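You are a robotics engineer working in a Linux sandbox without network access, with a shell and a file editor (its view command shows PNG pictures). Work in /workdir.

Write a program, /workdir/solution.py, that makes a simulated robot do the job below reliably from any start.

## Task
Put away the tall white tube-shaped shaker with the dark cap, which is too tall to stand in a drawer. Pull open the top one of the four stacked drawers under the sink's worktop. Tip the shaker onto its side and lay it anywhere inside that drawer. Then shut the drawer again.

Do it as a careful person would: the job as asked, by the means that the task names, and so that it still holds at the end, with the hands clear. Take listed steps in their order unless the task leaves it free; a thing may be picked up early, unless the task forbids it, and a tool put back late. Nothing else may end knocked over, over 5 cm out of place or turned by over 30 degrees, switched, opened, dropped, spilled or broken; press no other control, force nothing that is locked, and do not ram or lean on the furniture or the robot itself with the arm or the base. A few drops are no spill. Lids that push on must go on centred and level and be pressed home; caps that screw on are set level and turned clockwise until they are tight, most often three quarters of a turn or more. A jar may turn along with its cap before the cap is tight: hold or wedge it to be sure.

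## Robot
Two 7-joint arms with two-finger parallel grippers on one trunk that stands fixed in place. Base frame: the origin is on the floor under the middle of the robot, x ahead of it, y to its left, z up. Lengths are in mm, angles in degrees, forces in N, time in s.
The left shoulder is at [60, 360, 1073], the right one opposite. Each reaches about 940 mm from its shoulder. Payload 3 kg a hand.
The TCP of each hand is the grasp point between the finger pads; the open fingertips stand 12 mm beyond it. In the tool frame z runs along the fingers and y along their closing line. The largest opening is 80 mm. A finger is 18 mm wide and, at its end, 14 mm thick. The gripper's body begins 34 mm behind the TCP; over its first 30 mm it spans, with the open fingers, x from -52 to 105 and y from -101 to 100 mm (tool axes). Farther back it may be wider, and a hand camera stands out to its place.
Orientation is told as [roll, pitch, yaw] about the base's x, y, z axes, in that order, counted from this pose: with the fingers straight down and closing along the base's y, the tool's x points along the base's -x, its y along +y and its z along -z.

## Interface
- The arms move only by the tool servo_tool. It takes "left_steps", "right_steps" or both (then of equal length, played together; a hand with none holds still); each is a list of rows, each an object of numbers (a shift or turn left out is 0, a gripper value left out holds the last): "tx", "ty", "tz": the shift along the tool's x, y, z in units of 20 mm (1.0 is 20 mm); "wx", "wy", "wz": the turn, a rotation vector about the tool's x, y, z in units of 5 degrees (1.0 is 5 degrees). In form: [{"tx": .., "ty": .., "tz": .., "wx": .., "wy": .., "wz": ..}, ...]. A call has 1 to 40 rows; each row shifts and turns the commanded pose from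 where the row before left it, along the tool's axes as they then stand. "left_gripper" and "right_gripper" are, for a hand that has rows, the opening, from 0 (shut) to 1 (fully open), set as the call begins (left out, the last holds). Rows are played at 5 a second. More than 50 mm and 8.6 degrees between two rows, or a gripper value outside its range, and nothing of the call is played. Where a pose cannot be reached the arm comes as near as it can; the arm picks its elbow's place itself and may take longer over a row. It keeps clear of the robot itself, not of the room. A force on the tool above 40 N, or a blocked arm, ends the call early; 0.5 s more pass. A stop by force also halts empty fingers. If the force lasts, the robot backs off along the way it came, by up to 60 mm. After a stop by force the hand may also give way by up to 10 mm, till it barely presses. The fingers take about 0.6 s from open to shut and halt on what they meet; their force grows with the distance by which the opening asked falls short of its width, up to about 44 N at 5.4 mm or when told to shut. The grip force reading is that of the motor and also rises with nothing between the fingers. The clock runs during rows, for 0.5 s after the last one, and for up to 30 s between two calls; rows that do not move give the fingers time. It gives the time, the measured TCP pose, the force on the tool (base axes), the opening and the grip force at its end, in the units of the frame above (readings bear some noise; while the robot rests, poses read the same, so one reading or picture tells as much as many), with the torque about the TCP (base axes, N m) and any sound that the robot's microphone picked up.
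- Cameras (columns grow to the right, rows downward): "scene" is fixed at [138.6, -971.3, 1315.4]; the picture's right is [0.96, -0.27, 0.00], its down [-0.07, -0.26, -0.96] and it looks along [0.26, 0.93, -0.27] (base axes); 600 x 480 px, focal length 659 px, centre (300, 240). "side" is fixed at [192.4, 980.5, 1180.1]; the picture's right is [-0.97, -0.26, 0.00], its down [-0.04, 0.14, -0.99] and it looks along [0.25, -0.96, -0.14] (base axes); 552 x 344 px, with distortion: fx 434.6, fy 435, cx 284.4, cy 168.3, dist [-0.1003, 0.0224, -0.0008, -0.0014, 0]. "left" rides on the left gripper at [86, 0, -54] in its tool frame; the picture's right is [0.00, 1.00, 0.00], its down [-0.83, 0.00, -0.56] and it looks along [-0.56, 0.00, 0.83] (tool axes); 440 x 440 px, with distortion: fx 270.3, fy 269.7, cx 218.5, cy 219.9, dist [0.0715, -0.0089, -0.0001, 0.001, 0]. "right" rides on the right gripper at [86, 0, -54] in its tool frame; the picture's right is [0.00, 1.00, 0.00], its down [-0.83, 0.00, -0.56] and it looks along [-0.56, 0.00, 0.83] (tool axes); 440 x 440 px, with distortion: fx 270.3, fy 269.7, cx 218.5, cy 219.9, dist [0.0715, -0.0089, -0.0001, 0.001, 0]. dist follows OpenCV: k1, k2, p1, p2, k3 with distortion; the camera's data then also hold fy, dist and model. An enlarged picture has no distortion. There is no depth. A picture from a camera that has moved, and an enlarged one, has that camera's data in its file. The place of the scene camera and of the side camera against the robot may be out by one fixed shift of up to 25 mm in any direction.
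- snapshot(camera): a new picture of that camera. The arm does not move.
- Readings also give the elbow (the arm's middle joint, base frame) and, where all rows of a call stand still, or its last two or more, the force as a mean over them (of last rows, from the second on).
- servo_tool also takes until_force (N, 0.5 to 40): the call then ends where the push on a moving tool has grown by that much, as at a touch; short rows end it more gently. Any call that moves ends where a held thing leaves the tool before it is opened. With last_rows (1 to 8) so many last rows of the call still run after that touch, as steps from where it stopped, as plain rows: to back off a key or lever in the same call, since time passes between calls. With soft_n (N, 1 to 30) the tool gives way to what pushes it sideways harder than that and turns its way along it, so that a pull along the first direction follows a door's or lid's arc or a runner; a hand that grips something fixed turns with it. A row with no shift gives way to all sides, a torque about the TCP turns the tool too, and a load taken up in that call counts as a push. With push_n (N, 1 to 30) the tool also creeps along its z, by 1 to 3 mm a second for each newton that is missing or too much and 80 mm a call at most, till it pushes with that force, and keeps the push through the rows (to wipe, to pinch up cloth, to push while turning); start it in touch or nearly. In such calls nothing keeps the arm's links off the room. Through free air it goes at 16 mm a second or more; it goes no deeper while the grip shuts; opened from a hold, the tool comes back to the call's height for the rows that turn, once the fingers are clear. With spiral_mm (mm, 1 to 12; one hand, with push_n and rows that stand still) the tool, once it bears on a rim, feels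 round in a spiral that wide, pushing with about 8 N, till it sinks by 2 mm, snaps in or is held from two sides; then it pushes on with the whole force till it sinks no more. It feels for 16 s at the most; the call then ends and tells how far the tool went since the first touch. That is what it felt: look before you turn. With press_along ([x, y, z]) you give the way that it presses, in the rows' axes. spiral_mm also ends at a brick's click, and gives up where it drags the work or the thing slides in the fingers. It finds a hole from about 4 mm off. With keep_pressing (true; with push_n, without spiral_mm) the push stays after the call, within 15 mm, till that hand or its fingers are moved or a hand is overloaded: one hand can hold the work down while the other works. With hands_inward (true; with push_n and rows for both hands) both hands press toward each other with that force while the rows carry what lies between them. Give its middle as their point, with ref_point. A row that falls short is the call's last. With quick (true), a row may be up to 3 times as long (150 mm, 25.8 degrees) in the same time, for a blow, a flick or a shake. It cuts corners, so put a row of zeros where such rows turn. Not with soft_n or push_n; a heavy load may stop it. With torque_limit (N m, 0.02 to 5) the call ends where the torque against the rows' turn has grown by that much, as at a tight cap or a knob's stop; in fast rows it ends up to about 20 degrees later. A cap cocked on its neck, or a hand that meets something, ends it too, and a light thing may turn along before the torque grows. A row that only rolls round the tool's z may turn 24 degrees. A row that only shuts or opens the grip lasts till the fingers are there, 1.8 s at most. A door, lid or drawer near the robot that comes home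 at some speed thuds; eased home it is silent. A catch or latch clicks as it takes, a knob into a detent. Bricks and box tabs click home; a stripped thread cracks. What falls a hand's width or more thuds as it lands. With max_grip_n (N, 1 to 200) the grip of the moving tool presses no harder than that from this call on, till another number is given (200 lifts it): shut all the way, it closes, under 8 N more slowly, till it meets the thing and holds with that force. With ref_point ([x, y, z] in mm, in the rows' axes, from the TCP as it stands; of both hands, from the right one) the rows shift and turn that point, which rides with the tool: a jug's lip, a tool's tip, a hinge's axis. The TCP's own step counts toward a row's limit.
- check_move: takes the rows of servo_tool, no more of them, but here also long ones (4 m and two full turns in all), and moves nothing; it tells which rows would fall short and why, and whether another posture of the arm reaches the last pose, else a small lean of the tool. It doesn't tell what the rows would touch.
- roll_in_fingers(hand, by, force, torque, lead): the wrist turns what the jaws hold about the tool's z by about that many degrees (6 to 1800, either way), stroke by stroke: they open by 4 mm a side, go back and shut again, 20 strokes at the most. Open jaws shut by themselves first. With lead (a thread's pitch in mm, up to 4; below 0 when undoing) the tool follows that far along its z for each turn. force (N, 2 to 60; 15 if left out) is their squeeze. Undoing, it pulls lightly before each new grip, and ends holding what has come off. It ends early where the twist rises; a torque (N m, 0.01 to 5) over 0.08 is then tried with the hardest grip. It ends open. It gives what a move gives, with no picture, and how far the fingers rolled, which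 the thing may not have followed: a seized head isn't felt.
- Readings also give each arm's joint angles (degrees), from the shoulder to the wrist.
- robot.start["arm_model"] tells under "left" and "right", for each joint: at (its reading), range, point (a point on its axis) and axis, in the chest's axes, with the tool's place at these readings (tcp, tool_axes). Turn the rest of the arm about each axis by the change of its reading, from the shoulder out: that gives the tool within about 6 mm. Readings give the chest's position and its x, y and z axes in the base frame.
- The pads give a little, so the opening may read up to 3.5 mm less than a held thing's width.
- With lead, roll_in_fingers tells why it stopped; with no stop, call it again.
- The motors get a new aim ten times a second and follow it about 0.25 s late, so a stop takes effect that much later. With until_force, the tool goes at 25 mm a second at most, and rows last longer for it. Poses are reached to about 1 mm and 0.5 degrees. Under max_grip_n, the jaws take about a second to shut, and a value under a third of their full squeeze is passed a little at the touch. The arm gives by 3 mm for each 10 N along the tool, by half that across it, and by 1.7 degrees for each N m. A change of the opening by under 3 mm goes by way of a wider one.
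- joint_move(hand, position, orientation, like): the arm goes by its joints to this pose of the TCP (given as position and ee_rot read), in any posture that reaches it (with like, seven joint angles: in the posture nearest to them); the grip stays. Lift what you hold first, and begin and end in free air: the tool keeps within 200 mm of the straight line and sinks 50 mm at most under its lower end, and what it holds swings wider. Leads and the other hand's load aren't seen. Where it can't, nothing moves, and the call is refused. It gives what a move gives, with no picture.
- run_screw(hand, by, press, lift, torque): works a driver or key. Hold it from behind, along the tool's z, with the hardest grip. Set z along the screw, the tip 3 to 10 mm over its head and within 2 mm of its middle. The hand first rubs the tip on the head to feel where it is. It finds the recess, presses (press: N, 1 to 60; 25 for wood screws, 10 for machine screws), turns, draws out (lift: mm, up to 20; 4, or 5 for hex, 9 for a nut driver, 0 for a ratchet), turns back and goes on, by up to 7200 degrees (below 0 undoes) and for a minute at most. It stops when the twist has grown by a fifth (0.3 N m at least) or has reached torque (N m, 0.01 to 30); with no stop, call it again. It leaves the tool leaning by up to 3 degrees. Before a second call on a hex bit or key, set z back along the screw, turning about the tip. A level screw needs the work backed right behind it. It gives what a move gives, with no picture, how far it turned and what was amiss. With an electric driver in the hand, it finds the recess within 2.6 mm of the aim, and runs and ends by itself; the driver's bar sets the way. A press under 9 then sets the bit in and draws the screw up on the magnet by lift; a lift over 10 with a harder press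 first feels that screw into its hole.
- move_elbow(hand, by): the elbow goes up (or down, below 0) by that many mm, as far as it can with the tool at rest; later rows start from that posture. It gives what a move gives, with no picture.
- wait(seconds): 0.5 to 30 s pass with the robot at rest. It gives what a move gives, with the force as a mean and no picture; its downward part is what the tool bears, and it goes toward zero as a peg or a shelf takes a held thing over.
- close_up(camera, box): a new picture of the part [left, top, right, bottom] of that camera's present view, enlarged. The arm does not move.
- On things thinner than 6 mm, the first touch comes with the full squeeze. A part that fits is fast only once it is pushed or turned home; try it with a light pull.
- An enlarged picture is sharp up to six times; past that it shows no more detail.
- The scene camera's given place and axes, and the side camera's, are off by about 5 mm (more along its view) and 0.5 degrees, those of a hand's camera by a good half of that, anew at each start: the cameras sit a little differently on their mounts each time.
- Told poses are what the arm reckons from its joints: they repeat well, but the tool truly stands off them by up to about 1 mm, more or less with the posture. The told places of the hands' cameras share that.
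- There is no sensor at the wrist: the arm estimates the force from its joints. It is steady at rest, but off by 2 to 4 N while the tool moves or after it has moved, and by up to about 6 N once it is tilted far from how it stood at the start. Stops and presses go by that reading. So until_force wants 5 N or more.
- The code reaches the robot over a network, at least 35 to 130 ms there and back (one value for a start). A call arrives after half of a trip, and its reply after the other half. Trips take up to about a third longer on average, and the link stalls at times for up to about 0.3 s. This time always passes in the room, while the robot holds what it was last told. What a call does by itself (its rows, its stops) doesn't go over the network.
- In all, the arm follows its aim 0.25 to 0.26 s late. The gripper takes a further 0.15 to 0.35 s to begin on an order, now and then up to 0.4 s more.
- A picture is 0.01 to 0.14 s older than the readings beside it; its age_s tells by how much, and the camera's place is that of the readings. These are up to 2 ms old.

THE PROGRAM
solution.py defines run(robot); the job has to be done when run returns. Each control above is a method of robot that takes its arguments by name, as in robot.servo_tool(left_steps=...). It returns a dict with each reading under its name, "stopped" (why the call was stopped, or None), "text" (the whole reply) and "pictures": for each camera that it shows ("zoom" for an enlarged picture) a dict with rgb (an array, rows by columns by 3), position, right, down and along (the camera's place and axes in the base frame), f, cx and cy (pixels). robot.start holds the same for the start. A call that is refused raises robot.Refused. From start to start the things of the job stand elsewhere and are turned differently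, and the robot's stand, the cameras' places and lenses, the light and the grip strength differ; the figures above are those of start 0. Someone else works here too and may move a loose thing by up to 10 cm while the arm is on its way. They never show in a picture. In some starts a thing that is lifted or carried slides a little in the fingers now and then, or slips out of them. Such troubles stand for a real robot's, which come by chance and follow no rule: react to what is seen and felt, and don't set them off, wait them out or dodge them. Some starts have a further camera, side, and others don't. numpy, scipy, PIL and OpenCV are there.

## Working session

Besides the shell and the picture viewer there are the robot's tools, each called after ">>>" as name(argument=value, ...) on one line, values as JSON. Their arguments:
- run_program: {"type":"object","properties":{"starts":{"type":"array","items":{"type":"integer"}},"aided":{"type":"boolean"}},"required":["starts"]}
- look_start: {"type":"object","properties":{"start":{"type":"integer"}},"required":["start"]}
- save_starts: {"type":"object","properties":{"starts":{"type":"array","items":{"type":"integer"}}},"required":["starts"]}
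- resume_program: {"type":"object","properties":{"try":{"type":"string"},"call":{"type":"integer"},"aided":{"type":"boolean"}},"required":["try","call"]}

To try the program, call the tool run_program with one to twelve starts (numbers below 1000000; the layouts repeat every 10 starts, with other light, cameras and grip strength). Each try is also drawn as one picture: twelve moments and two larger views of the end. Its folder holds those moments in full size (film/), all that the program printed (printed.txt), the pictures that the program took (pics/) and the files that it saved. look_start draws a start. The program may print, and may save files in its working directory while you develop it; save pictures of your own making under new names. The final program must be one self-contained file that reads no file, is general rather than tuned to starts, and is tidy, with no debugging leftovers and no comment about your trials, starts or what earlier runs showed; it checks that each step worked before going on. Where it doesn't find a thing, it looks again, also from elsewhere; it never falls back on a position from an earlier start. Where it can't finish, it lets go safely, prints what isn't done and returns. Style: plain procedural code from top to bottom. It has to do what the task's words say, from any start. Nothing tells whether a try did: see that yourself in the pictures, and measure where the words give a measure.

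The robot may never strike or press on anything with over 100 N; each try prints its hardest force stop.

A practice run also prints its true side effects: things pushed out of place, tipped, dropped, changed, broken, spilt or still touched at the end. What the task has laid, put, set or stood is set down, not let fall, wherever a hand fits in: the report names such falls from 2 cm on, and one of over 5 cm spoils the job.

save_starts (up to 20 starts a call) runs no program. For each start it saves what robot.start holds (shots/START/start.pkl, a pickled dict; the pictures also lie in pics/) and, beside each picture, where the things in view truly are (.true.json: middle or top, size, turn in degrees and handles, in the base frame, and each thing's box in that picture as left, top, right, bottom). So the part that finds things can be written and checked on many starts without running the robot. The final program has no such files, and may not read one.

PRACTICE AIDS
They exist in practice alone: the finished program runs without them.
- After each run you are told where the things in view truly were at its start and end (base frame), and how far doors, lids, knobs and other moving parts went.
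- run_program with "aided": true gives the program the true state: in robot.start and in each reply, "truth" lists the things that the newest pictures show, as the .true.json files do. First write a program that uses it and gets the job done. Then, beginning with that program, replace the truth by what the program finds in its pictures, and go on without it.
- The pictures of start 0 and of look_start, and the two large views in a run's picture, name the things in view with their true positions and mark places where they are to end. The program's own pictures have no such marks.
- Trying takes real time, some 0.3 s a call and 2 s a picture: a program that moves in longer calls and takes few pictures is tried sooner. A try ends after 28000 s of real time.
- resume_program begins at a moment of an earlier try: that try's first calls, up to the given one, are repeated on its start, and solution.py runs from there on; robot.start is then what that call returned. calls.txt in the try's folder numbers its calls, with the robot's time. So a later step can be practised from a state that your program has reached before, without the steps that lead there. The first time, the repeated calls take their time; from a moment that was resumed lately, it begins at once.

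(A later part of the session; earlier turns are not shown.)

```bash
cd /workdir && ls && cat build.sh && cat src/a_head.py
```

```text
__pycache__
build.sh
core0.py
e.py
fake.py
ff.sh
geo.py
h1.py
h2.py
h3.py
h4.py
held.py
mkheld.py
mont.py
off.py
old
pics
pk.py
rep.sh
runs
shots
solution.py
src
start0
summ.py
t1.py
t10.py
t11.py
t2.py
t3.py
t4.py
t5.py
t6.py
t7.py
t8.py
t9.py
tile.py
v
#!/bin/bash
# build.sh [final]
cd /workdir
if [ "$1" = final ]; then cat src/a_head.py src/b_plan.py src/c_see.py src/d_task.py | grep -v '# DEBUG' > solution.py
else cat src/a_head.py src/b_plan.py src/c_see.py src/d_task.py src/e_log.py > solution.py; fi
python3 -m py_compile solution.py && wc solution.py; python3 -m pyflakes solution.py 2>/dev/null
"""Put the tall shaker away in the top drawer of the sink unit.

Lengths are in mm and angles in degrees. The unit's frame has its origin on
the floor under the top drawer's knob, with u pointing into the unit, v to its
left and z up. A pose is a pair (position, rotation matrix) in the base frame.
The shaker's place is a pair (middle of its foot, direction to its cap).
"""
import warnings

import cv2
import numpy as np
from scipy.spatial.transform import Rotation

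warnings.filterwarnings("ignore", "Gimbal lock")

TRIES = 6
HANDS = ("left", "right")
UP = np.array([0.0, 0.0, 1.0])
TOOL_DOWN = np.diag([-1.0, 1.0, -1.0])

# The sink unit, in its own frame.
WORKTOP, WORKTOP_UNDERSIDE = 910.0, 870.0
FRONT_EDGE, BACK_EDGE, RIGHT_END, LEFT_END = -19.0, 600.0, -323.0, 1780.0
SINK_EDGE = 460.0
WORKTOP_SPANS = (0.0, BACK_EDGE - 30), (RIGHT_END + 20, SINK_EDGE)
KNOB_HEIGHT, KNOB_WIDTH = 796.0, 35.0
FACE, FACE_BACK, FACE_HALF_WIDTH, FACE_TOP = 22.0, 42.0, 299.0, 866.0
BOX_FRONT, BOX_BACK, BOX_HALF_WIDTH = 54.0, 540.0, 256.0
BOX_FLOOR, BOX_RIM = 760.0, 838.0
WIDE_OPEN, KNOB_STANDOFF = 300.0, 55.0

# The shaker and the jar that stands near it.
RADIUS, LENGTH = 27.0, 176.0
JAR_RADIUS, JAR_HEIGHT = 30.0, 89.0

# How things look: zones of (colour, weights of the outline's parts, from, to, radius).
SHAKER_ZONES = (("yellow", (0.3, 0.2, 0.3, 0.2, 0), 85, 109, 27), ("dark", (0.3, 0.25, 0, 0.25, 0.2), 150, 173, 26))
JAR_ZONES = (("orange", (0.25, 0.25, 0.25, 0.25, 0), 2, 70, 30), ("dark", (0.3, 0.25, 0, 0.25, 0.2), 77, 90, 26))
KNOB_ZONES = (("brass", (0.3, 0.1, 0, 0.1, 0.5), -3, 3, 15.7),)

# The robot.
LEAST_ROOM, LIFT = 1.0, 30.0
STAND_FRONT, STAND_HALF_WIDTH, STAND_TOP = 160.0, 490.0, 740.0
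CAMERA_PLACE = np.array([86.0, 0.0, -54.0])
CAMERA_AXES = np.array([[0, 1, 0], [-0.827, 0, -0.562], [-0.562, 0, 0.827]]).T
PAD_OUTLINE = ((10, 1.5, 9.3), (10, -8.4, 9.3), (10, -8.4, -6.3), (-8, -7.5, -6.3))

# Places for the left hand's camera (mirrored for the right), each with a spot of the unit to face.
VIEWPOINTS = (((330, 400, 1330), (200, 80, 950)), ((450, 290, 1380), (250, 280, 930)),
              ((260, 290, 1400), (-60, 0, 850)), ((470, 430, 1290), (250, -120, 930)))


class Trouble(Exception):
    """A step did not work; the message says what was seen or felt."""


# ---------------------------------------------------------------- geometry

def unit(vector):
    vector = np.asarray(vector, float)
    return vector / np.maximum(np.linalg.norm(vector, axis=-1, keepdims=True), 1e-9)


def turn(axis, degrees):
    """Rotation matrices about an axis, one for each angle."""
    return Rotation.from_rotvec(np.radians(degrees)[..., None] * unit(axis)).as_matrix()


def combinations(*options):
    """Every combination of the options, as one flat array for each."""
    return [each.ravel().astype(float) for each in np.meshgrid(*options, indexing="ij")]


def grid(*options):
    """Every combination of the options, one to a row."""
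    return np.column_stack(combinations(*options))


def triples(x, y, z):
    return np.stack(np.broadcast_arrays(x, y, z), -1).astype(float)


def from_unit(job, u, v, z):
    return triples(u, v, z) @ turn(UP, job["heading"]).T + job["origin"]


def to_unit(job, points):
    return (points - job["origin"]) @ turn(UP, job["heading"])


def inward(job):
    return turn(UP, job["heading"])[:, 0]


def tool_pose(job, hand):
    reading = job["reading"]
    angles = Rotation.from_euler("xyz", reading[hand + "_ee_rot"], degrees=True)
    return np.array(reading[hand + "_position"], float), angles.as_matrix() @ TOOL_DOWN


def joints(job, hand):
    return np.array(job["reading"][hand + "_joint angles"], float)


def finger_gap(job, hand):
    return job["reading"][hand + "_finger_gap"]


def other(hand):
    return HANDS[hand == "left"]


def middle_of(shaker):
    return shaker[0] + shaker[1] * LENGTH / 2


def displacement(before, after):
    """How far either end of the shaker has gone between two places."""
    return max(np.linalg.norm(after[0] - before[0] + along * (after[1] - before[1])) for along in (0, LENGTH))


# -------------------------------------------------------------- kinematics

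def read_arm(start, hand):
    """The arm's joints, and balls that cover its links, as at the start."""
    model = start["arm_model"][hand]
    chest = np.array(start["chest position"])
    point, axis = np.array(model["point"]) + chest, unit(model["axis"])
    tool = Rotation.from_matrix(np.array(model["tool_axes"]).T).as_matrix()
    low, high = np.array(model["range"]).T + [[3], [-3]]
    low[3], high[5] = 34, 150  # neither a straight elbow nor a folded wrist
    shoulder, elbow, wrist = point[1], point[3], point[4]
    knuckle = point[6] + tool[:, 2] * ((wrist - point[6]) @ tool[:, 2])
    upper = unit(point[2] - shoulder)
    fore = axis[4] * np.sign(axis[4] @ (wrist - elbow))
    balls = [(1, shoulder + side * axis[1], 60) for side in (-72, 72)]
    balls += [(1, shoulder + along * upper, 64) for along in (70, 140, 210, 275)]
    balls += [(2, elbow + side * axis[3], 64) for side in (-54, 54)]
    balls += [(3, wrist - back * fore, 64) for back in (330, 270, 215)]
    balls += [(4, wrist - back * fore + side * axis[5], radius)
              for back, side, radius in ((160, 50, 52), (105, 80, 44), (55, 88, 46), (0, 75, 62))]
    balls += [(5, wrist, 60), (5, (wrist + knuckle) / 2, 54)]
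    balls += [(5, knuckle + along * tool[:, 2], 50) for along in (-38, 0, 38)]
    link, centre, radius = map(np.array, zip(*balls))
    return {"at": np.array(model["at"]), "low": low, "high": high, "point": point,
            "axis": axis, "tcp": np.array(model["tcp"]) + chest, "tool": tool,
            "ball link": link, "ball centre": centre, "ball radius": radius}


def link_motions(arm, postures):
    """How each link is turned and shifted from the start, for many postures."""
    angles = np.radians(postures - arm["at"])[:, :, None, None]
    turned, shift = np.eye(3)[None], np.zeros((1, 3))
    turns, shifts = [], []
    for index, (axis, point) in enumerate(zip(arm["axis"], arm["point"])):
        cross, angle = np.cross(np.eye(3), axis), angles[:, index]
        after = turned @ (np.eye(3) + np.sin(angle) * cross + (1 - np.cos(angle)) * (cross @ cross))
        turned, shift = after, shift + (turned - after) @ point
        turns.append(turned)
        shifts.append(shift)
    return np.stack(turns, 1), np.stack(shifts, 1)


def forward(arm, postures):
    turns, shifts = link_motions(arm, postures)
    return turns[:, 6] @ arm["tcp"] + shifts[:, 6], turns[:, 6] @ arm["tool"]


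def solve(arm, position, rotation, postures, rounds):
    """Bring postures to tool poses by least joint motion, as the servo does.

    Gives the postures and by how much each misses its pose.
    """
    for remaining in range(rounds, -1, -1):
        turns, shifts = link_motions(arm, postures)
        tcp = turns[:, 6] @ arm["tcp"] + shifts[:, 6]
        twist = rotation @ (turns[:, 6] @ arm["tool"]).transpose(0, 2, 1)
        error = np.hstack([(position - tcp) / 300, Rotation.from_matrix(twist).as_rotvec()])
        if not remaining:
            return postures, 300 * np.linalg.norm(error, axis=1)
        axes = np.einsum("nkij,kj->nki", turns, arm["axis"])
        levers = tcp[:, None] - np.einsum("nkij,kj->nki", turns, arm["point"]) - shifts
        effect = np.concatenate([np.cross(axes, levers) / 300, axes], 2)
        damped = effect.transpose(0, 2, 1) @ effect + 5e-4 * np.eye(6)
        step = np.degrees(effect @ np.linalg.solve(damped, error[..., None]))[..., 0]
        step *= 30 / np.maximum(30, np.abs(step).max(1, keepdims=True))
        postures = np.clip(postures + step, arm["low"], arm["high"])


# --------------------------------------------------------------- clearance

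def hand_balls(gap=None):
    """Balls (x, y, z, radius) in the tool's frame that outline the gripper.

    Without a gap, the fingers are left out.
    """
    balls = [(x, y, z, 8) for x in (-12, 12) for y in np.linspace(-95, 95, 8) for z in (-45, -105)]
    balls += [(x, y, -75, 8) for x in (-12, 12) for y in (-95, 95)]
    balls += [(0, y, -75, 24) for y in (-75, -25, 25, 75)]
    balls += [(-48, y, z, 5) for y in (-12, 12) for z in (-52, -80)]
    balls += [(93, 0, -68, 20), (68, 0, -83, 9), (46, 0, -91, 9), (0, 0, -132, 47)]
    balls += [(0, y, -125, 20) for y in (-75, 75)]
    if gap is not None:
        balls += [(0, side * (gap / 2 + y), z, radius) for side in (-1, 1)
                  for y, z, radius in ((7, 2, 10), (13, -13, 10), (18, -28, 12))]
    return np.array(balls, float)


def across(axis):
    """Two directions at right angles to an axis and to each other."""
    first = unit(np.cross(axis, [0.31, 0.17, 0.05] + 2 * np.roll(axis, 1, -1) * [1, -1, 1]))
    return first, np.cross(axis, first)


def shaker_balls(foot, axis):
    """Balls (x, y, z, radius) that outline the shaker."""
    rim = turn(axis, np.arange(0, 360, 30)) @ across(axis)[0] * (RADIUS - 3)
    balls = [(*(foot + along * axis + point), 4) for along in (4, LENGTH - 4) for point in rim]
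    balls += [(*(foot + along * axis), RADIUS) for along in np.linspace(RADIUS, LENGTH - RADIUS, 7)]
    return np.array(balls)


def block(job, u, v, z):
    """An obstacle (middle, half sizes, heading, rounding) square to the unit."""
    spans = np.array([u, v, z], float)
    return from_unit(job, *spans.mean(1)), np.ptp(spans, axis=1) / 2, job["heading"], 0.0


def post(foot, height, radius):
    return np.array(foot) + UP * height / 2, UP * height / 2, 0.0, radius


def named_solids(job):
    """The room and the fixed parts of the robot."""
    out, whole = job["opening"], (RIGHT_END, LEFT_END)
    face, box = (-FACE_HALF_WIDTH, FACE_HALF_WIDTH), (-BOX_HALF_WIDTH, BOX_HALF_WIDTH)
    named = {
        "worktop": [block(job, (FRONT_EDGE, BACK_EDGE), whole, (WORKTOP_UNDERSIDE, WORKTOP))],
        "wall": [block(job, (BACK_EDGE - 30, 900), (-1500, 2500), (0, 2500))],
        "tap": [block(job, (290, BACK_EDGE), (640, LEFT_END), (WORKTOP, 1300))],
        "cabinet": [block(job, (FACE, BACK_EDGE), whole, (BOX_RIM + 10, WORKTOP_UNDERSIDE)),
                    block(job, (-10, BACK_EDGE), whole, (0, 675)),
                    block(job, (FACE, BACK_EDGE), (face[1], LEFT_END), (0, WORKTOP_UNDERSIDE))],
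        "drawer": [block(job, (FACE - out, FACE_BACK - out), face, (726, FACE_TOP)),
                   block(job, (FACE_BACK - out, BOX_FRONT - out), box, (740, BOX_RIM)),
                   block(job, (FACE - out, FACE), (box[1], box[1] + 14), (740, BOX_RIM)),
                   block(job, (FACE - out, FACE), (box[0] - 14, box[0]), (740, BOX_RIM))],
        "drawer floor": [block(job, (FACE - out, BACK_EDGE), box, (726, BOX_FLOOR))],
        "knob": [block(job, (-10 - out, FACE - out), (-18, 18), KNOB_HEIGHT + np.array([-18, 18]))],
        "robot": [(np.array([STAND_FRONT - 180, 0, STAND_TOP - 20]),
                   np.array([195, STAND_HALF_WIDTH + 15, 35]), 0.0, 0.0),
                  post((0, 0, 0), STAND_TOP, 110), post((-170, 0, STAND_TOP), 1000, 70)],
        "jar": [], "shaker": []}
    if job["jar"] is not None:
        named["jar"] = [post(job["jar"], JAR_HEIGHT + 3, JAR_RADIUS + 4)]
    if job["shaker"] is not None:
        axis = job["shaker"][1]
        level = np.array([LENGTH / 2 * np.hypot(*axis[:2]), 0, max(RADIUS, LENGTH / 2 * abs(axis[2]))])
        heading = np.degrees(np.arctan2(axis[1], axis[0]))
        named["shaker"] = [(middle_of(job["shaker"]), level, heading, RADIUS + 3)]
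    return named


def obstacles(job, without=()):
    return [solid for name, solids in named_solids(job).items() if name not in without for solid in solids]


def distance_to_solids(solids, centres, radii):
    """The least distance of each set of balls from upright, rounded boxes."""
    x, y, z = np.moveaxis(centres, -1, 0).astype(np.float32, order="C")
    least = np.full(x.shape, np.inf, np.float32)
    for middle, half, heading, rounding in solids:
        (mx, my, mz), (hx, hy, hz) = middle.tolist(), half.tolist()
        cos, sin = turn(UP, heading)[:2, 0].tolist()
        dx = np.maximum(np.abs((x - mx) * cos + (y - my) * sin) - hx, 0)
        dy = np.maximum(np.abs((y - my) * cos - (x - mx) * sin) - hy, 0)
        side, dz = np.sqrt(dx * dx + dy * dy) - rounding, np.abs(z - mz) - hz
        inside = np.minimum(np.maximum(side, dz), 0)
        least = np.minimum(least, np.sqrt(np.maximum(side, 0) ** 2 + np.maximum(dz, 0) ** 2) + inside)
    return (least - radii).min(-1)


def distance_between(centres, radii, other_centres, other_radii):
    """The least distance between two sets of balls, for each posture."""
    a, b = centres.astype(np.float32), other_centres.astype(np.float32)
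    squares = (a * a).sum(-1)[..., None] + (b * b).sum(-1)[..., None, :] - 2 * a @ b.swapaxes(-1, -2)
    return ((np.sqrt(np.abs(squares)) - other_radii.astype(np.float32)).min(-1) - radii).min(-1)


def place_balls(balls, position, rotation):
    return balls[:, :3] @ rotation.swapaxes(-1, -2) + position[..., None, :]


def arm_balls(arm, postures, carried):
    """Centres and radii of the balls of the links and of what rides on the tool."""
    turns, shifts = link_motions(arm, postures)
    link = arm["ball link"]
    links = np.einsum("nkij,kj->nki", turns[:, link], arm["ball centre"]) + shifts[:, link]
    tool = place_balls(carried, turns[:, 6] @ arm["tcp"] + shifts[:, 6], turns[:, 6] @ arm["tool"])
    return np.concatenate([links, tool], 1), np.concatenate([arm["ball radius"], carried[:, 3]])


def clearance(job, hand, postures, carried, without=()):
    """How far the arm stays from the room and from the robot in each posture."""
    arm, idle = job["arms"][hand], job["arms"][other(hand)]
    centres, radii = arm_balls(arm, postures.reshape(-1, 7), carried)
    link = np.concatenate([arm["ball link"], np.full(len(carried), 6)])
    moving, hand_end = link >= 2, link >= 5
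    bases = [post(each["point"][1] - UP * 333, 300, 95) for each in (arm, idle)]
    least = distance_to_solids(obstacles(job, without) + bases, centres[:, moving], radii[moving])
    idle_hand = np.array([(0, y, -60, 75) for y in (-55, 55)] + [(85, 0, -70, 35)], float)
    idle_centres, idle_radii = arm_balls(idle, joints(job, other(hand))[None], idle_hand)
    least = np.minimum(least, distance_between(centres, radii, idle_centres[0], idle_radii + 25))
    for near, far, spare in ((link <= 1, hand_end, 15), (link == 3, link == 6, 5)):
        own = distance_between(centres[:, far], radii[far], centres[:, near], radii[near] + spare)
        least = np.minimum(least, own)
    return least.reshape(postures.shape[:-1])
```

```bash
cd /workdir && cat src/b_plan.py && cat src/e_log.py
```

```text
# ---------------------------------------------------------------- planning

def strain(arm, paths):
    """A cost for joints that come near their limits or swing fast along a path."""
    room = np.minimum(paths - arm["low"], arm["high"] - paths).min(1)
    swing = np.abs(np.diff(paths, axis=1)).max((1, 2), initial=0)
    return (np.maximum(14 - room, 0) ** 2).sum(1) / 6 + 3 * np.maximum(swing - 12, 0)


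def make_plans(job, hand, places, rotation, carried, bias, without=(), openings=None):
    """Plans for a hand to pass, in straight lines, along any of some rows of places.

    Row n is places[n], taken with the tool turned as rotation[n], and is liked
    the less, the greater bias[n] is. The drawer stands at openings[k] when the
    tool is at place k. A plan is (cost, hand, n, the posture at the first place).
    """
    arm = job["arms"][hand]
    stages = [{**job, "opening": opening} for opening in openings or [job["opening"]] * places.shape[1]]
    usable = (np.linalg.norm(places - 207 * rotation[:, None, :, 2] - arm["point"][1], axis=2) < 805).all(1)
    for stop, stage in enumerate(stages):
        balls = place_balls(carried, places[usable, stop], rotation[usable])
        usable[usable] = distance_to_solids(obstacles(stage, without), balls, carried[:, 3]) > LEAST_ROOM
    if not usable.any():
        return []
    which = np.resize(job["random"].permutation(np.flatnonzero(usable)), min(2400, 40 * usable.sum()))
    spread = job["random"].normal(size=(len(which), 7)) * [40, 30, 45, 20, 70, 25, 70]
    spread *= job["random"].uniform(0, 1.3, (len(which), 1))
    paths = np.clip(joints(job, hand) + spread, arm["low"], arm["high"])[:, None]
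    room = np.full(len(which), np.inf)
    for stop, stage in enumerate(stages):
        postures, miss = solve(arm, places[which, stop], rotation[which], paths[:, -1], 4 if stop else 24)
        paths = np.concatenate([paths, postures[:, None]], 1)
        room[miss >= 1] = 0
        if (miss < 1).any():
            room[miss < 1] = np.minimum(room[miss < 1], clearance(stage, hand, postures[miss < 1], carried, without))
        which, paths, room = which[room > LEAST_ROOM], paths[room > LEAST_ROOM], room[room > LEAST_ROOM]
        if not len(which):
            return []
    paths = paths[:, 1:]
    way = np.abs(paths[:, 0] - joints(job, hand)) @ [1, 1, 1, 1, 0.7, 0.7, 0.4] / 14
    cost = bias[which] + way + strain(arm, paths) + np.maximum(22 - room, 0) ** 2 / 4
    return [(cost[n], hand, which[n], paths[n, 0]) for n in range(len(which))]


def drop_height(job, points):
    """How far something at these points would fall."""
    u, v, z = np.moveaxis(to_unit(job, points), -1, 0)
    on_worktop = (u > FRONT_EDGE) & (v > RIGHT_END + 40) & (v < SINK_EDGE - 20)
    on_drawer = (u > BOX_FRONT + 20 - job["opening"]) & (np.abs(v) < BOX_HALF_WIDTH - 30)
    return z - np.where(on_worktop, WORKTOP, np.where(on_drawer, BOX_FLOOR + 60, 500))


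def fill_in(corners, count):
    """Evenly spaced points on each leg of paths that are given by their corners."""
    share = np.linspace(0, 1, count + 1)[1:, None]
    legs = corners[:, :-1, None] + share * np.diff(corners, axis=1)[:, :, None]
    return legs.reshape(len(corners), -1, corners.shape[-1])


def find_route(job, hand, goal, carried, load=None):
    """The corners of a clear path of the joints to a posture, or None.

    With a load, a point in the tool's frame, the path keeps that point low
    over the worktop and the open drawer.
    """
    arm, start = job["arms"][hand], joints(job, hand)
    needed = min(8, clearance(job, hand, np.array([start, goal]), carried).min() - 3)
    best = np.linspace(start, goal, 4)
    for attempt, spread in enumerate((0, 12, 25, 12, 6, 45, 25, 10, 70, 40, 20, 10)):
        corners = np.repeat(best[None], 70 if spread else 1, 0)
        noise = job["random"].normal(size=(len(corners) - 1, 3, 7))
        corners[1:, 1:3] += spread * (0.6 * noise[:, :1] + 0.4 * noise[:, 1:])
        corners[:, 1:3] = np.clip(corners[:, 1:3], arm["low"], arm["high"])
        paths = fill_in(corners, 12)
        room = clearance(job, hand, paths, carried)
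        cost = np.linalg.norm(np.diff(corners, axis=1), axis=2).sum(1) / 10
        cost += np.maximum(35 - room, 0).mean(1) * 2 + np.maximum(needed + 3 - room, 0).sum(1) * 2
        if load is not None:
            position, rotation = forward(arm, paths.reshape(-1, 7))
            cost += drop_height(job, position + rotation @ load).reshape(room.shape).mean(1) / 3
        best = corners[cost.argmin()]
        if attempt >= 4 or load is None:
            room = clearance(job, hand, fill_in(best[None], 60), carried).min()
            if room > (needed if attempt >= 4 else max(needed, min(25, 3 * needed))):
                return best if attempt else best[[0, 3]]
    return None


# ------------------------------------------------------------------ motion

def order(job, control, **arguments):
    """Give the robot an order and keep its readings; tells why it stopped, if it did."""
    try:
        job["reading"] = getattr(job["robot"], control)(**arguments)
    except job["robot"].Refused as refusal:
        raise Trouble(f"{control} was refused: {refusal}") from None
    log_order(job, control, arguments)  # DEBUG
    return job["reading"]["stopped"]


def straight_rows(pose, targets, step):
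    """Servo rows that lead from a pose through the targets in straight lines."""
    rows = []
    for target in targets:
        shift, twist = target[0] - pose[0], Rotation.from_matrix(pose[1].T @ target[1]).as_rotvec()
        count = int(max(np.linalg.norm(shift) / step, np.degrees(np.linalg.norm(twist)) / 4)) + 1
        for row in range(count):
            rotation = pose[1] @ Rotation.from_rotvec(twist * row / count).as_matrix()
            values = np.concatenate([shift @ rotation / 20, np.degrees(twist) / 5]) / count
            rows.append(dict(zip(("tx", "ty", "tz", "wx", "wy", "wz"), values.tolist())))
        pose = target
    return rows


def glide(job, hand, targets, step=16, **options):
    """Move the tool through poses in straight lines; tells why it stopped, if it did."""
    rows = straight_rows(tool_pose(job, hand), targets, step)
    for first in range(0, len(rows), 40):
        stopped = order(job, "servo_tool", **{hand + "_steps": rows[first:first + 40]}, **options)
        if stopped:
            return stopped
    return None


def shift_tool(job, hand, shift, **options):
    position, rotation = tool_pose(job, hand)
    return glide(job, hand, [(position + shift, rotation)], **options)


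def set_fingers(job, hand, gap, **options):
    rows = {hand + "_steps": [{"tz": 0.0}] * 7, hand + "_gripper": gap / 80}
    return order(job, "servo_tool", **rows, **options)


def is_gripping(job, hand, width):
    return abs(finger_gap(job, hand) - width) < 8 and job["reading"][hand + "_gripper_force"] > 8


def grip(job, hand, width, **options):
    """Shut the fingers on something of this width; a jolt halts them, so they may need telling again."""
    for _ in range(4):
        if not set_fingers(job, hand, 0, **options) and is_gripping(job, hand, width):
            return
    raise Trouble(f"the fingers shut to {finger_gap(job, hand):.0f} mm, not on something {width:.0f} mm wide")


def let_go(job, hand, gap=80, back=70):
    """Open the fingers and draw the hand straight back, as far as there is room."""
    set_fingers(job, hand, gap)
    position, rotation = tool_pose(job, hand)
    places = position - np.linspace(0, back, 8)[:, None] * rotation[:, 2]
    postures, miss = solve(job["arms"][hand], places, rotation, np.tile(joints(job, hand), (8, 1)), 8)
    room = clearance(job, hand, postures, hand_balls(), ["shaker"])
    free = np.minimum.accumulate((miss < 3) & (room > min(room[0], 0) - 8))
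    glide(job, hand, [(place, rotation) for place in places[free][-1:]])


def follow_route(job, hand, corners):
    """Go along a path of the joints in short legs, so that the arm keeps to it."""
    for begin, end in zip(corners, corners[1:]):
        postures = np.linspace(begin, end, int(np.abs(end - begin).max() / 35) + 2)[1:]
        for posture, position, rotation in zip(postures, *forward(job["arms"][hand], postures)):
            angles = Rotation.from_matrix(rotation @ TOOL_DOWN).as_euler("xyz", degrees=True)
            stopped = order(job, "joint_move", hand=hand, position=position.tolist(),
                            orientation=angles.tolist(), like=posture.tolist())
            if stopped:
                raise Trouble(f"the {hand} arm stopped on its way: {stopped}")


def start_best_plan(job, plans, carried, purpose, load=None):
    """Take an arm to the first place of the best plan that it can get to; gives the hand and the row."""
    plans = sorted(plans, key=lambda plan: plan[0])
    for _, hand, row, posture in plans[:3] + plans[3::8][:5]:
        corners = find_route(job, hand, posture, carried, load)
        log('plan', purpose, len(plans), _, hand, row, posture, corners is not None)  # DEBUG
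        if corners is not None:
            follow_route(job, hand, corners)
            return hand, row
    raise Trouble(f"no clear way was found to {purpose}")


def stand_back(job, hand, viewpoint=VIEWPOINTS[0]):
    """Take a hand up to its own side, from where its camera overlooks the work, unless it is there."""
    eyes = (viewpoint[0] + np.array([(0, 0, 0), (70, 60, 0), (70, -40, 90)])) * (1, 1 if hand == "left" else -1, 1)
    number, spin = combinations(range(len(eyes)), range(0, 360, 30))
    eye, carried = eyes[number.astype(int)], hand_balls(80)
    ahead = unit(from_unit(job, *viewpoint[1]) - eye)
    right = unit(np.cross(ahead, UP))
    facing = np.stack([right, np.cross(ahead, right), ahead], -1) @ turn(UP, spin)
    rotation = facing @ turn([1, 0, 0], -6) @ CAMERA_AXES.T  # keeps the fingers out of the line of sight
    position, (here, turned) = eye - rotation @ CAMERA_PLACE, tool_pose(job, hand)
    if (np.linalg.norm(position - here, axis=1) + 100 * np.abs(rotation - turned).max((1, 2))).min() > 12:
        start_best_plan(job, make_plans(job, hand, position[:, None], rotation, carried, 4 * number), carried, "a viewpoint")


import pickle, time
np.set_printoptions(precision=1, suppress=True, linewidth=200)
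T0 = time.process_time()
LOGFILE = open('log.txt', 'w')
COUNT = [0]
TRUTH = {}
def log(*a):
    print('%.1f' % (time.process_time() - T0), *[round(float(x), 1) if isinstance(x, (float, np.floating)) else x for x in a], file=LOGFILE, flush=True)
def note(r):
    for o in r.get("truth") or []:
        n = o["name"]
        if n in ("garlic powder shaker", "mustard jar") and n in TRUTH and np.linalg.norm(np.subtract(o["centre"], TRUTH[n]["centre"])) > 4:
            log('   true move', n, TRUTH[n]["centre"], o["centre"], o["tilt"])
        TRUTH[n] = o
def log_order(job, control, a):
    r = job["reading"]; h = a.get("hand") or ("left" if "left_steps" in a else "right")
    if control != "joint_move" or r["stopped"]:
        log('  ', r["time"], control, h, {k: (len(v) if k.endswith('steps') else v) for k, v in a.items() if k not in ('position', 'orientation', 'like')},
            np.array(r[h + "_position"]), 'gap', r[h + "_finger_gap"], r[h + "_gripper_force"], r[h + "_ft_force"], (r["stopped"] or '')[:90])
def log_picture(job, picture, camera):
    COUNT[0] += 1
    log('picture', COUNT[0], camera)
    pickle.dump(dict(pic=picture, cam=camera, reading={k: v for k, v in job["reading"].items() if k not in ("pictures", "text")}, truth=dict(TRUTH),
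                     job={k: v for k, v in job.items() if k not in ("robot", "reading", "random")}), open(f"{COUNT[0]:02d}_{camera}.pkl", "wb"))
def look(job, camera):
    r = job["robot"].snapshot(camera=camera); note(r)
    return make_view(job, r["pictures"][camera], camera)
def true_shaker():
    c, t = [np.array(TRUTH[n]["centre"]) for n in ("garlic powder shaker", "garlic shaker cap")]
    return c - 84 * unit(t - c), unit(t - c)
def log_held(job):
    log('   held', job["held"][0], 100 * job["held"][1])
    if "garlic shaker cap" in TRUTH:
        p, R = tool_pose(job, job["hand"]); f, a = true_shaker(); t = ((f - p) @ R, a @ R)
        log('   true held', t[0], 100 * t[1], 'HELDERR', displacement(t, job["held"]))
def log_shaker(job):
    if "garlic shaker cap" in TRUTH:
        log('   NEARERR', (middle_of(job["shaker"]) - middle_of(true_shaker())) @ tool_pose(job, job["hand"])[1], 'jar', None if job["jar"] is None or "mustard jar" not in TRUTH else (job["jar"] - TRUTH["mustard jar"]["centre"])[:2])
```

```bash
cd /workdir && cat src/c_see.py
```

```text
# ---------------------------------------------------------------- pictures

def free_depth(job, eye, rays):
    """How far rays of sight get before the robot, the worktop or the drawer stops them."""
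    arms = [arm_balls(job["arms"][hand], joints(job, hand)[None], hand_balls(finger_gap(job, hand))) for hand in HANDS]
    offsets = np.vstack([centres[0] - eye for centres, _ in arms]).astype(np.float32)
    radii = np.hstack([radii for _, radii in arms])
    along, squares = rays @ offsets.T, (offsets ** 2).sum(1)
    hit = (squares - along ** 2 < (radii + 5) ** 2) & (along > 0) & (squares > (radii + 10) ** 2)
    depth = np.where(hit, along - radii, 1e5).min(-1)
    if job["origin"] is not None:
        solids = named_solids(job)
        for middle, half, heading, _ in solids["worktop"] + solids["drawer"]:
            axes = turn(UP, heading)
            ends = ((middle - eye) @ axes + np.array([-half, half])[:, None, None]) / (rays @ axes + 1e-9)
            entry, leaving = ends.min(0).max(-1), ends.max(0).min(-1)
            depth = np.where((0 < entry) & (entry + 40 < leaving), np.minimum(depth, entry + 40), depth)
    return depth


def sample(image, pixels):
    return cv2.remap(image, np.ascontiguousarray(pixels, np.float32), None, cv2.INTER_LINEAR)


def contrast(view, lines, colour, reach):
    """How well each line (a row of points) has more of a colour to its left than to its right.

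    The colour is read about that reach away from the line. The result runs from
    -1 to 1, and a part that the camera cannot see counts as 0.
    """
    offsets = (lines - view["eye"]).astype(np.float32)
    projected = offsets @ view["matrix"].T.astype(np.float32)
    ahead = np.maximum(projected[..., 2:], 1)
    pixels = np.where(ahead > 1, projected[..., :2] / ahead, -1e4)
    middle, course = (pixels[:, 1:] + pixels[:, :-1]) / 2, np.diff(pixels, axis=1)
    aside = unit(course[..., ::-1] * [1, -1]) * np.maximum(reach * view["focal"] / ahead[:, 1:], 1.2)
    distance = np.linalg.norm(offsets[:, 1:] + offsets[:, :-1], axis=-1) / 2
    left, right = middle + aside, middle - aside
    seen = (sample(view["depth"], left) > distance) & (sample(view["depth"], right) > distance)
    return (np.tanh(sample(view[colour], left) - sample(view[colour], right)) * seen).mean(1)


def best_fit(score, guesses, steps, reach):
    """Improve on the best few guesses in ever smaller steps; gives the values and their score.

    score(rows of values, reach) rates guesses, and forgives errors as large as the reach.
    """
    marks = np.hstack([score(guesses[first:first + 8000], reach) for first in range(0, len(guesses), 8000)])
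    moves = grid(*[np.linspace(-step, step, 7) for step in steps])
    results = []
    for _ in range(3):
        values = guesses[marks.argmax()]
        marks[(np.abs(guesses - values) <= 3 * np.array(steps)).all(1)] = -np.inf
        for scale in (1, 0.6, 0.4, 0.25, 0.15, 0.08):
            values = values + scale * moves[score(values + scale * moves, scale * reach).argmax()]
        results.append((values, score(values[None], reach / 3)[0]))
    return max(results, key=lambda result: result[1])


def camera_shift(job, hand, view):
    """How far a hand's camera is off its given place, judged by where it has seen the open fingers' pads."""
    position, rotation = tool_pose(job, hand)
    pad = fill_in(np.array([PAD_OUTLINE]), 5)[0] - [0, finger_gap(job, hand) / 2, 0]
    measured = job["camera shifts"][hand]

    def score(shifts, reach):
        return sum(contrast(view, position + (line - shifts[:, None]) @ rotation.T, "dark", reach)
                   for line in (pad, pad[::-1] * [1, -1, 1])) / 2

    if finger_gap(job, hand) > 58:
        shift, mark = best_fit(score, grid(*[range(-8, 9)] * 3), (1, 1, 1), 1)
        log('pads', hand, shift, '%.2f' % mark)  # DEBUG
        if mark > 0.4:
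            measured.append(shift)
    return rotation @ np.median(measured or [np.zeros(3)], 0)


def make_view(job, picture, camera):
    """A picture made ready for measuring: free of distortion and split into telling colours."""
    log_picture(job, picture, camera)  # DEBUG
    lens = np.array([[picture["f"], 0, picture["cx"]],
                     [0, picture.get("fy", picture["f"]), picture["cy"]], [0, 0, 1]])
    framed = np.dstack([picture["rgb"], np.ones(picture["rgb"].shape[:2])]).astype(np.float32)
    framed = cv2.undistort(framed, lens, np.array(picture.get("dist", np.zeros(5)), float))
    red, green, blue, inside = np.moveaxis(cv2.GaussianBlur(framed, (0, 0), 0.7), -1, 0)
    light = (red + green + blue) / 3 + 12
    view = {"eye": np.array(picture["position"], float), "focal": picture["f"],
            "matrix": lens @ np.array([picture["right"], picture["down"], picture["along"]]),
            "depth": np.where(inside > 0.99, 1e5, 0).astype(np.float32),
            "blue": np.log(blue + 40) / 0.3, "dark": -np.log(light + 20) / 0.3, "orange": (red - blue) / light / 0.35,
            "yellow": np.maximum((np.minimum(green, 2.5 * green - 1.5 * red) - blue) / light, -0.04) / 0.1,
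            "brass": (np.minimum(2 * green - red, red) - 0.7 * blue) / light / 0.15}
    if camera in HANDS:
        view["eye"] += camera_shift(job, camera, view)
    rows, columns = np.mgrid[1.5:light.shape[0]:4, 1.5:light.shape[1]:4]
    rays = unit(triples(columns, rows, 1) @ np.linalg.inv(view["matrix"]).T).astype(np.float32)
    depth = cv2.resize(free_depth(job, view["eye"], rays), light.shape[::-1], interpolation=cv2.INTER_NEAREST)
    view["depth"] = cv2.erode(np.minimum(view["depth"], depth.astype(np.float32)), np.ones((3, 3)))
    return view


def look(job, camera):
    return make_view(job, job["robot"].snapshot(camera=camera)["pictures"][camera], camera)


def outline(eye, foot, axis, low, high, radius):
    """Lines round the part of a cylinder between two heights, as seen from the eye.

    Gives the near half of its lower rim, its right side, the near half of its
    upper rim, its left side, and the rim that bounds its upper end.
    """
    foot, axis = np.broadcast_arrays(foot, axis)
    foot, axis = foot[:, None], axis[:, None]
    height = ((eye - foot) * axis).sum(-1, keepdims=True)
    front = eye - foot - height * axis
    limit = np.arccos(radius / np.maximum(np.linalg.norm(front, axis=-1, keepdims=True), radius + 0.5))
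    front = unit(front)
    right, share = np.cross(axis, front), np.linspace(-1, 1, 7)[:, None]
    end = np.where(height > high, np.pi + (np.pi - limit) * share, -limit * share)
    rise = (low + high + (high - low) * share[::2]) / 2
    return [foot + along * axis + radius * (np.cos(angle) * front + np.sin(angle) * right)
            for along, angle in ((low, 0.85 * limit * share), (rise, limit), (high, -0.85 * limit * share),
                                 (rise[::-1], -limit), (high, end))]


def zone_score(view, foot, axis, zone, reach):
    """How well a coloured zone of a cylinder shows where it should."""
    colour, weights, *sizes = zone
    lines = outline(view["eye"], foot, axis, *sizes)
    return sum(weight * contrast(view, line, colour, reach) for weight, line in zip(weights, lines) if weight)


def thing_score(views, foot, axis, zones, reach):
    """How well all the zones of a thing show in the views; 1 is perfect in one view."""
    marks = np.array([[zone_score(view, foot, axis, zone, reach) for zone in zones] for view in views])
    return (marks.min(1) + marks.mean(1)).sum(0) / 2


def edge_scores(views, rows, reach):
    """How well the worktop's front edge and its right end show, for rows of the unit's (x, y, heading)."""
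    axes, origin = turn(UP, rows[:, 2]), rows[:, None, :] * [1, 1, 0]
    edges = (triples(FRONT_EDGE, np.linspace(680, RIGHT_END, 21), WORKTOP),
             triples(np.linspace(FRONT_EDGE, 480, 11), RIGHT_END, WORKTOP))
    marks = np.zeros((2, len(rows)))
    for number, edge in enumerate(edges):
        edge = edge @ axes.swapaxes(1, 2) + origin
        for view in views:
            inside = ((view["eye"] - edge[:, 0]) * axes[:, :, number]).sum(1)
            lower = edge - (inside < 0)[:, None, None] * (WORKTOP - WORKTOP_UNDERSIDE) * UP
            mark = contrast(view, lower, "blue", reach) - (inside < 0) * contrast(view, lower, "orange", reach) / 2
            steepness = np.cos(np.arctan2(inside, view["eye"][2] - WORKTOP))
            marks[number] += mark * steepness ** (1 if reach > 12 else 2)
    return marks


def search(job, views, zones, upright, floor, u, v):
    """The best place, and its score, for a thing that stands or lies within spans of u and v."""
    def places(rows):
        spot = from_unit(job, rows[:, 0], rows[:, 1], floor)
        axis = np.tile(UP, (len(rows), 1)) if upright else turn(UP, rows[:, 2])[:, :, 0]
        return (spot if upright else spot + RADIUS * UP - 130 * axis), axis

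    options = [np.arange(*u, 8), np.arange(*v, 8)] + ([] if upright else [range(0, 360, 20)])
    values, mark = best_fit(lambda rows, reach: thing_score(views, *places(rows), zones, reach),
                            grid(*options), (7, 7, 12)[:len(options)], 7)
    foot, axis = places(values[None])
    log('search', zones[0][0], len(views), upright, floor, to_unit(job, foot[0]), 100 * axis[0], '%.2f' % mark)  # DEBUG
    return (foot[0], axis[0]), mark


# ---------------------------------------------------------- finding things

def fit_unit(job, views, guesses, steps, reach):
    """Place the unit by its worktop's edges; gives the score of the edge that shows less well."""
    def score(rows, within):
        marks = edge_scores(views, rows, within)
        return marks.sum(0) + 2 * marks.min(0)

    values, _ = best_fit(score, guesses, steps, reach)
    job["origin"], job["heading"] = values * [1, 1, 0], values[2]
    log('unit', len(views), values, 100 * edge_scores(views, values[None], reach / 3).ravel())  # DEBUG
    return edge_scores(views, values[None], reach / 3).min()


def find_unit(job):
    """Find the unit roughly with all cameras, then closely with those of the hands."""
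    unplaced, pictures = {**job, "origin": None}, job["robot"].start["pictures"]
    fixed = [make_view(unplaced, pictures[camera], camera) for camera in pictures if camera not in HANDS]
    views = [make_view(unplaced, pictures[hand], hand) for hand in HANDS]
    ahead, aside, heading = combinations(range(250, 1151, 40), range(-800, 801, 50), range(-90, 91, 5))
    anywhere = np.einsum("nij,nj->ni", turn(UP, heading), triples(ahead, aside, heading))
    for eye, _ in VIEWPOINTS:
        fit_unit(job, fixed + views, anywhere, (35, 35, 4), 35)
        for hand in HANDS:
            stand_back(job, hand, (eye, (100, RIGHT_END + 160, WORKTOP)))
        views += [look({**job, "origin": None}, hand) for hand in HANDS]
        nearby = grid(range(-90, 91, 10), range(-90, 91, 10), range(-5, 6)) + job["origin"] + job["heading"] * UP
        if fit_unit(job, views, nearby, (8, 8, 1), 10) > 0.5:
            return
    raise Trouble("the worktop's corner is not to be seen")


def find_jar(job, views):
    """Note where the jar stands, if the views show it."""
    (foot, _), mark = search(job, views, JAR_ZONES, True, WORKTOP, *WORKTOP_SPANS)
    if mark > 0.42:
        job["jar"] = foot


def find_shaker(job, views):
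    """Where the shaker stands or lies, on the worktop or in the open drawer, or None."""
    floors = [(WORKTOP, *WORKTOP_SPANS)]
    if job["opening"] > 100:
        floors.append((BOX_FLOOR, (BOX_FRONT + 20 - job["opening"], 120), (20 - BOX_HALF_WIDTH, BOX_HALF_WIDTH - 20)))
    best, best_mark = None, 0.55
    for upright in (True, False):
        for floor in floors:
            place, mark = search(job, views, SHAKER_ZONES, upright, *floor)
            if mark > best_mark:
                best, best_mark = place, mark
            if best_mark > 0.75:
                return best
    return best


def survey(job):
    """Find the shaker and the jar with both hands' cameras, from other viewpoints if need be."""
    shaker = None
    for viewpoint in VIEWPOINTS:
        for hand in HANDS:
            stand_back(job, hand, viewpoint)
        views = [look(job, hand) for hand in HANDS]
        find_jar(job, views)
        shaker = shaker or find_shaker(job, views)
        job["shaker"] = shaker or job["shaker"]
        if shaker and job["jar"] is not None:
            return
    if not shaker:
        raise Trouble("the shaker is nowhere to be seen")


def find_shaker_again(job, views):
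    """Measure the shaker's place anew, round about where it was."""
    upright = job["shaker"][1][2] > 0.7
    u, v, z = to_unit(job, middle_of(job["shaker"]))
    floor = WORKTOP if z > WORKTOP else BOX_FLOOR
    place, mark = search(job, views, SHAKER_ZONES, upright, floor, (u - 140, u + 140), (v - 140, v + 140))
    if mark < 0.42:
        raise Trouble("the shaker is not seen where it was")
    job["shaker"] = place


def find_held_shaker(job):
    """Measure anew how the shaker sits in the fingers; a small change is likelier than a large one."""
    hand, (foot, axis) = job["hand"], job["held"]
    position, rotation = tool_pose(job, hand)
    views, weights = (look(job, hand), look(job, other(hand))), ((0.3, 0.7), (0.2, 0.2))

    def places(changes):
        turned = turn([0, 1, 0], changes[:, 2])
        shifted = foot + changes[:, :1] * axis + changes[:, 1:2] * np.cross(axis, [0, 1, 0])
        return np.einsum("nij,nj->ni", turned, shifted), turned @ axis

    def score(changes, reach):
        feet, axes = np.array(places(changes)) @ rotation.T
        shown = sum(weight * zone_score(view, position + feet, axes, zone, reach)
                    for view, pair in zip(views, weights) for zone, weight in zip(SHAKER_ZONES, pair))
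        return shown - np.abs(changes) @ [0.001, 0.005, 0.005]

    changes, mark = best_fit(score, grid(range(-60, 61, 4), range(-15, 16, 3), range(-48, 49, 4)), (3, 3, 3), 3)
    log('in hand', changes, '%.2f' % mark)  # DEBUG
    if mark > 0.25:
        job["held"] = tuple(part[0] for part in places(changes[None]))
    log_held(job)  # DEBUG


def find_knob(job, hand):
    """Where the knob is; if that is not where it should be, the drawer's opening is put right."""
    views, expected = [], -job["opening"]

    def score(rows, reach):
        return thing_score(views, from_unit(job, *rows.T, KNOB_HEIGHT), -inward(job), KNOB_ZONES, reach)

    for camera, farthest in ((hand, expected + 41), (other(hand), 20)):
        views.append(look(job, camera))
        (u, v), mark = best_fit(score, grid(np.arange(expected - 40, farthest, 4), range(-32, 33, 4)), (3, 3), 4)
        log('knob seen', hand, expected, u, v, '%.2f' % mark)  # DEBUG
        if mark > 0.27:
            if abs(u - expected) > 9:
                job["opening"] = max(-u, 0.0)
            return from_unit(job, (u - job["opening"]) / 2, v / 2, KNOB_HEIGHT)
    raise Trouble("the drawer's knob is not to be seen")
```

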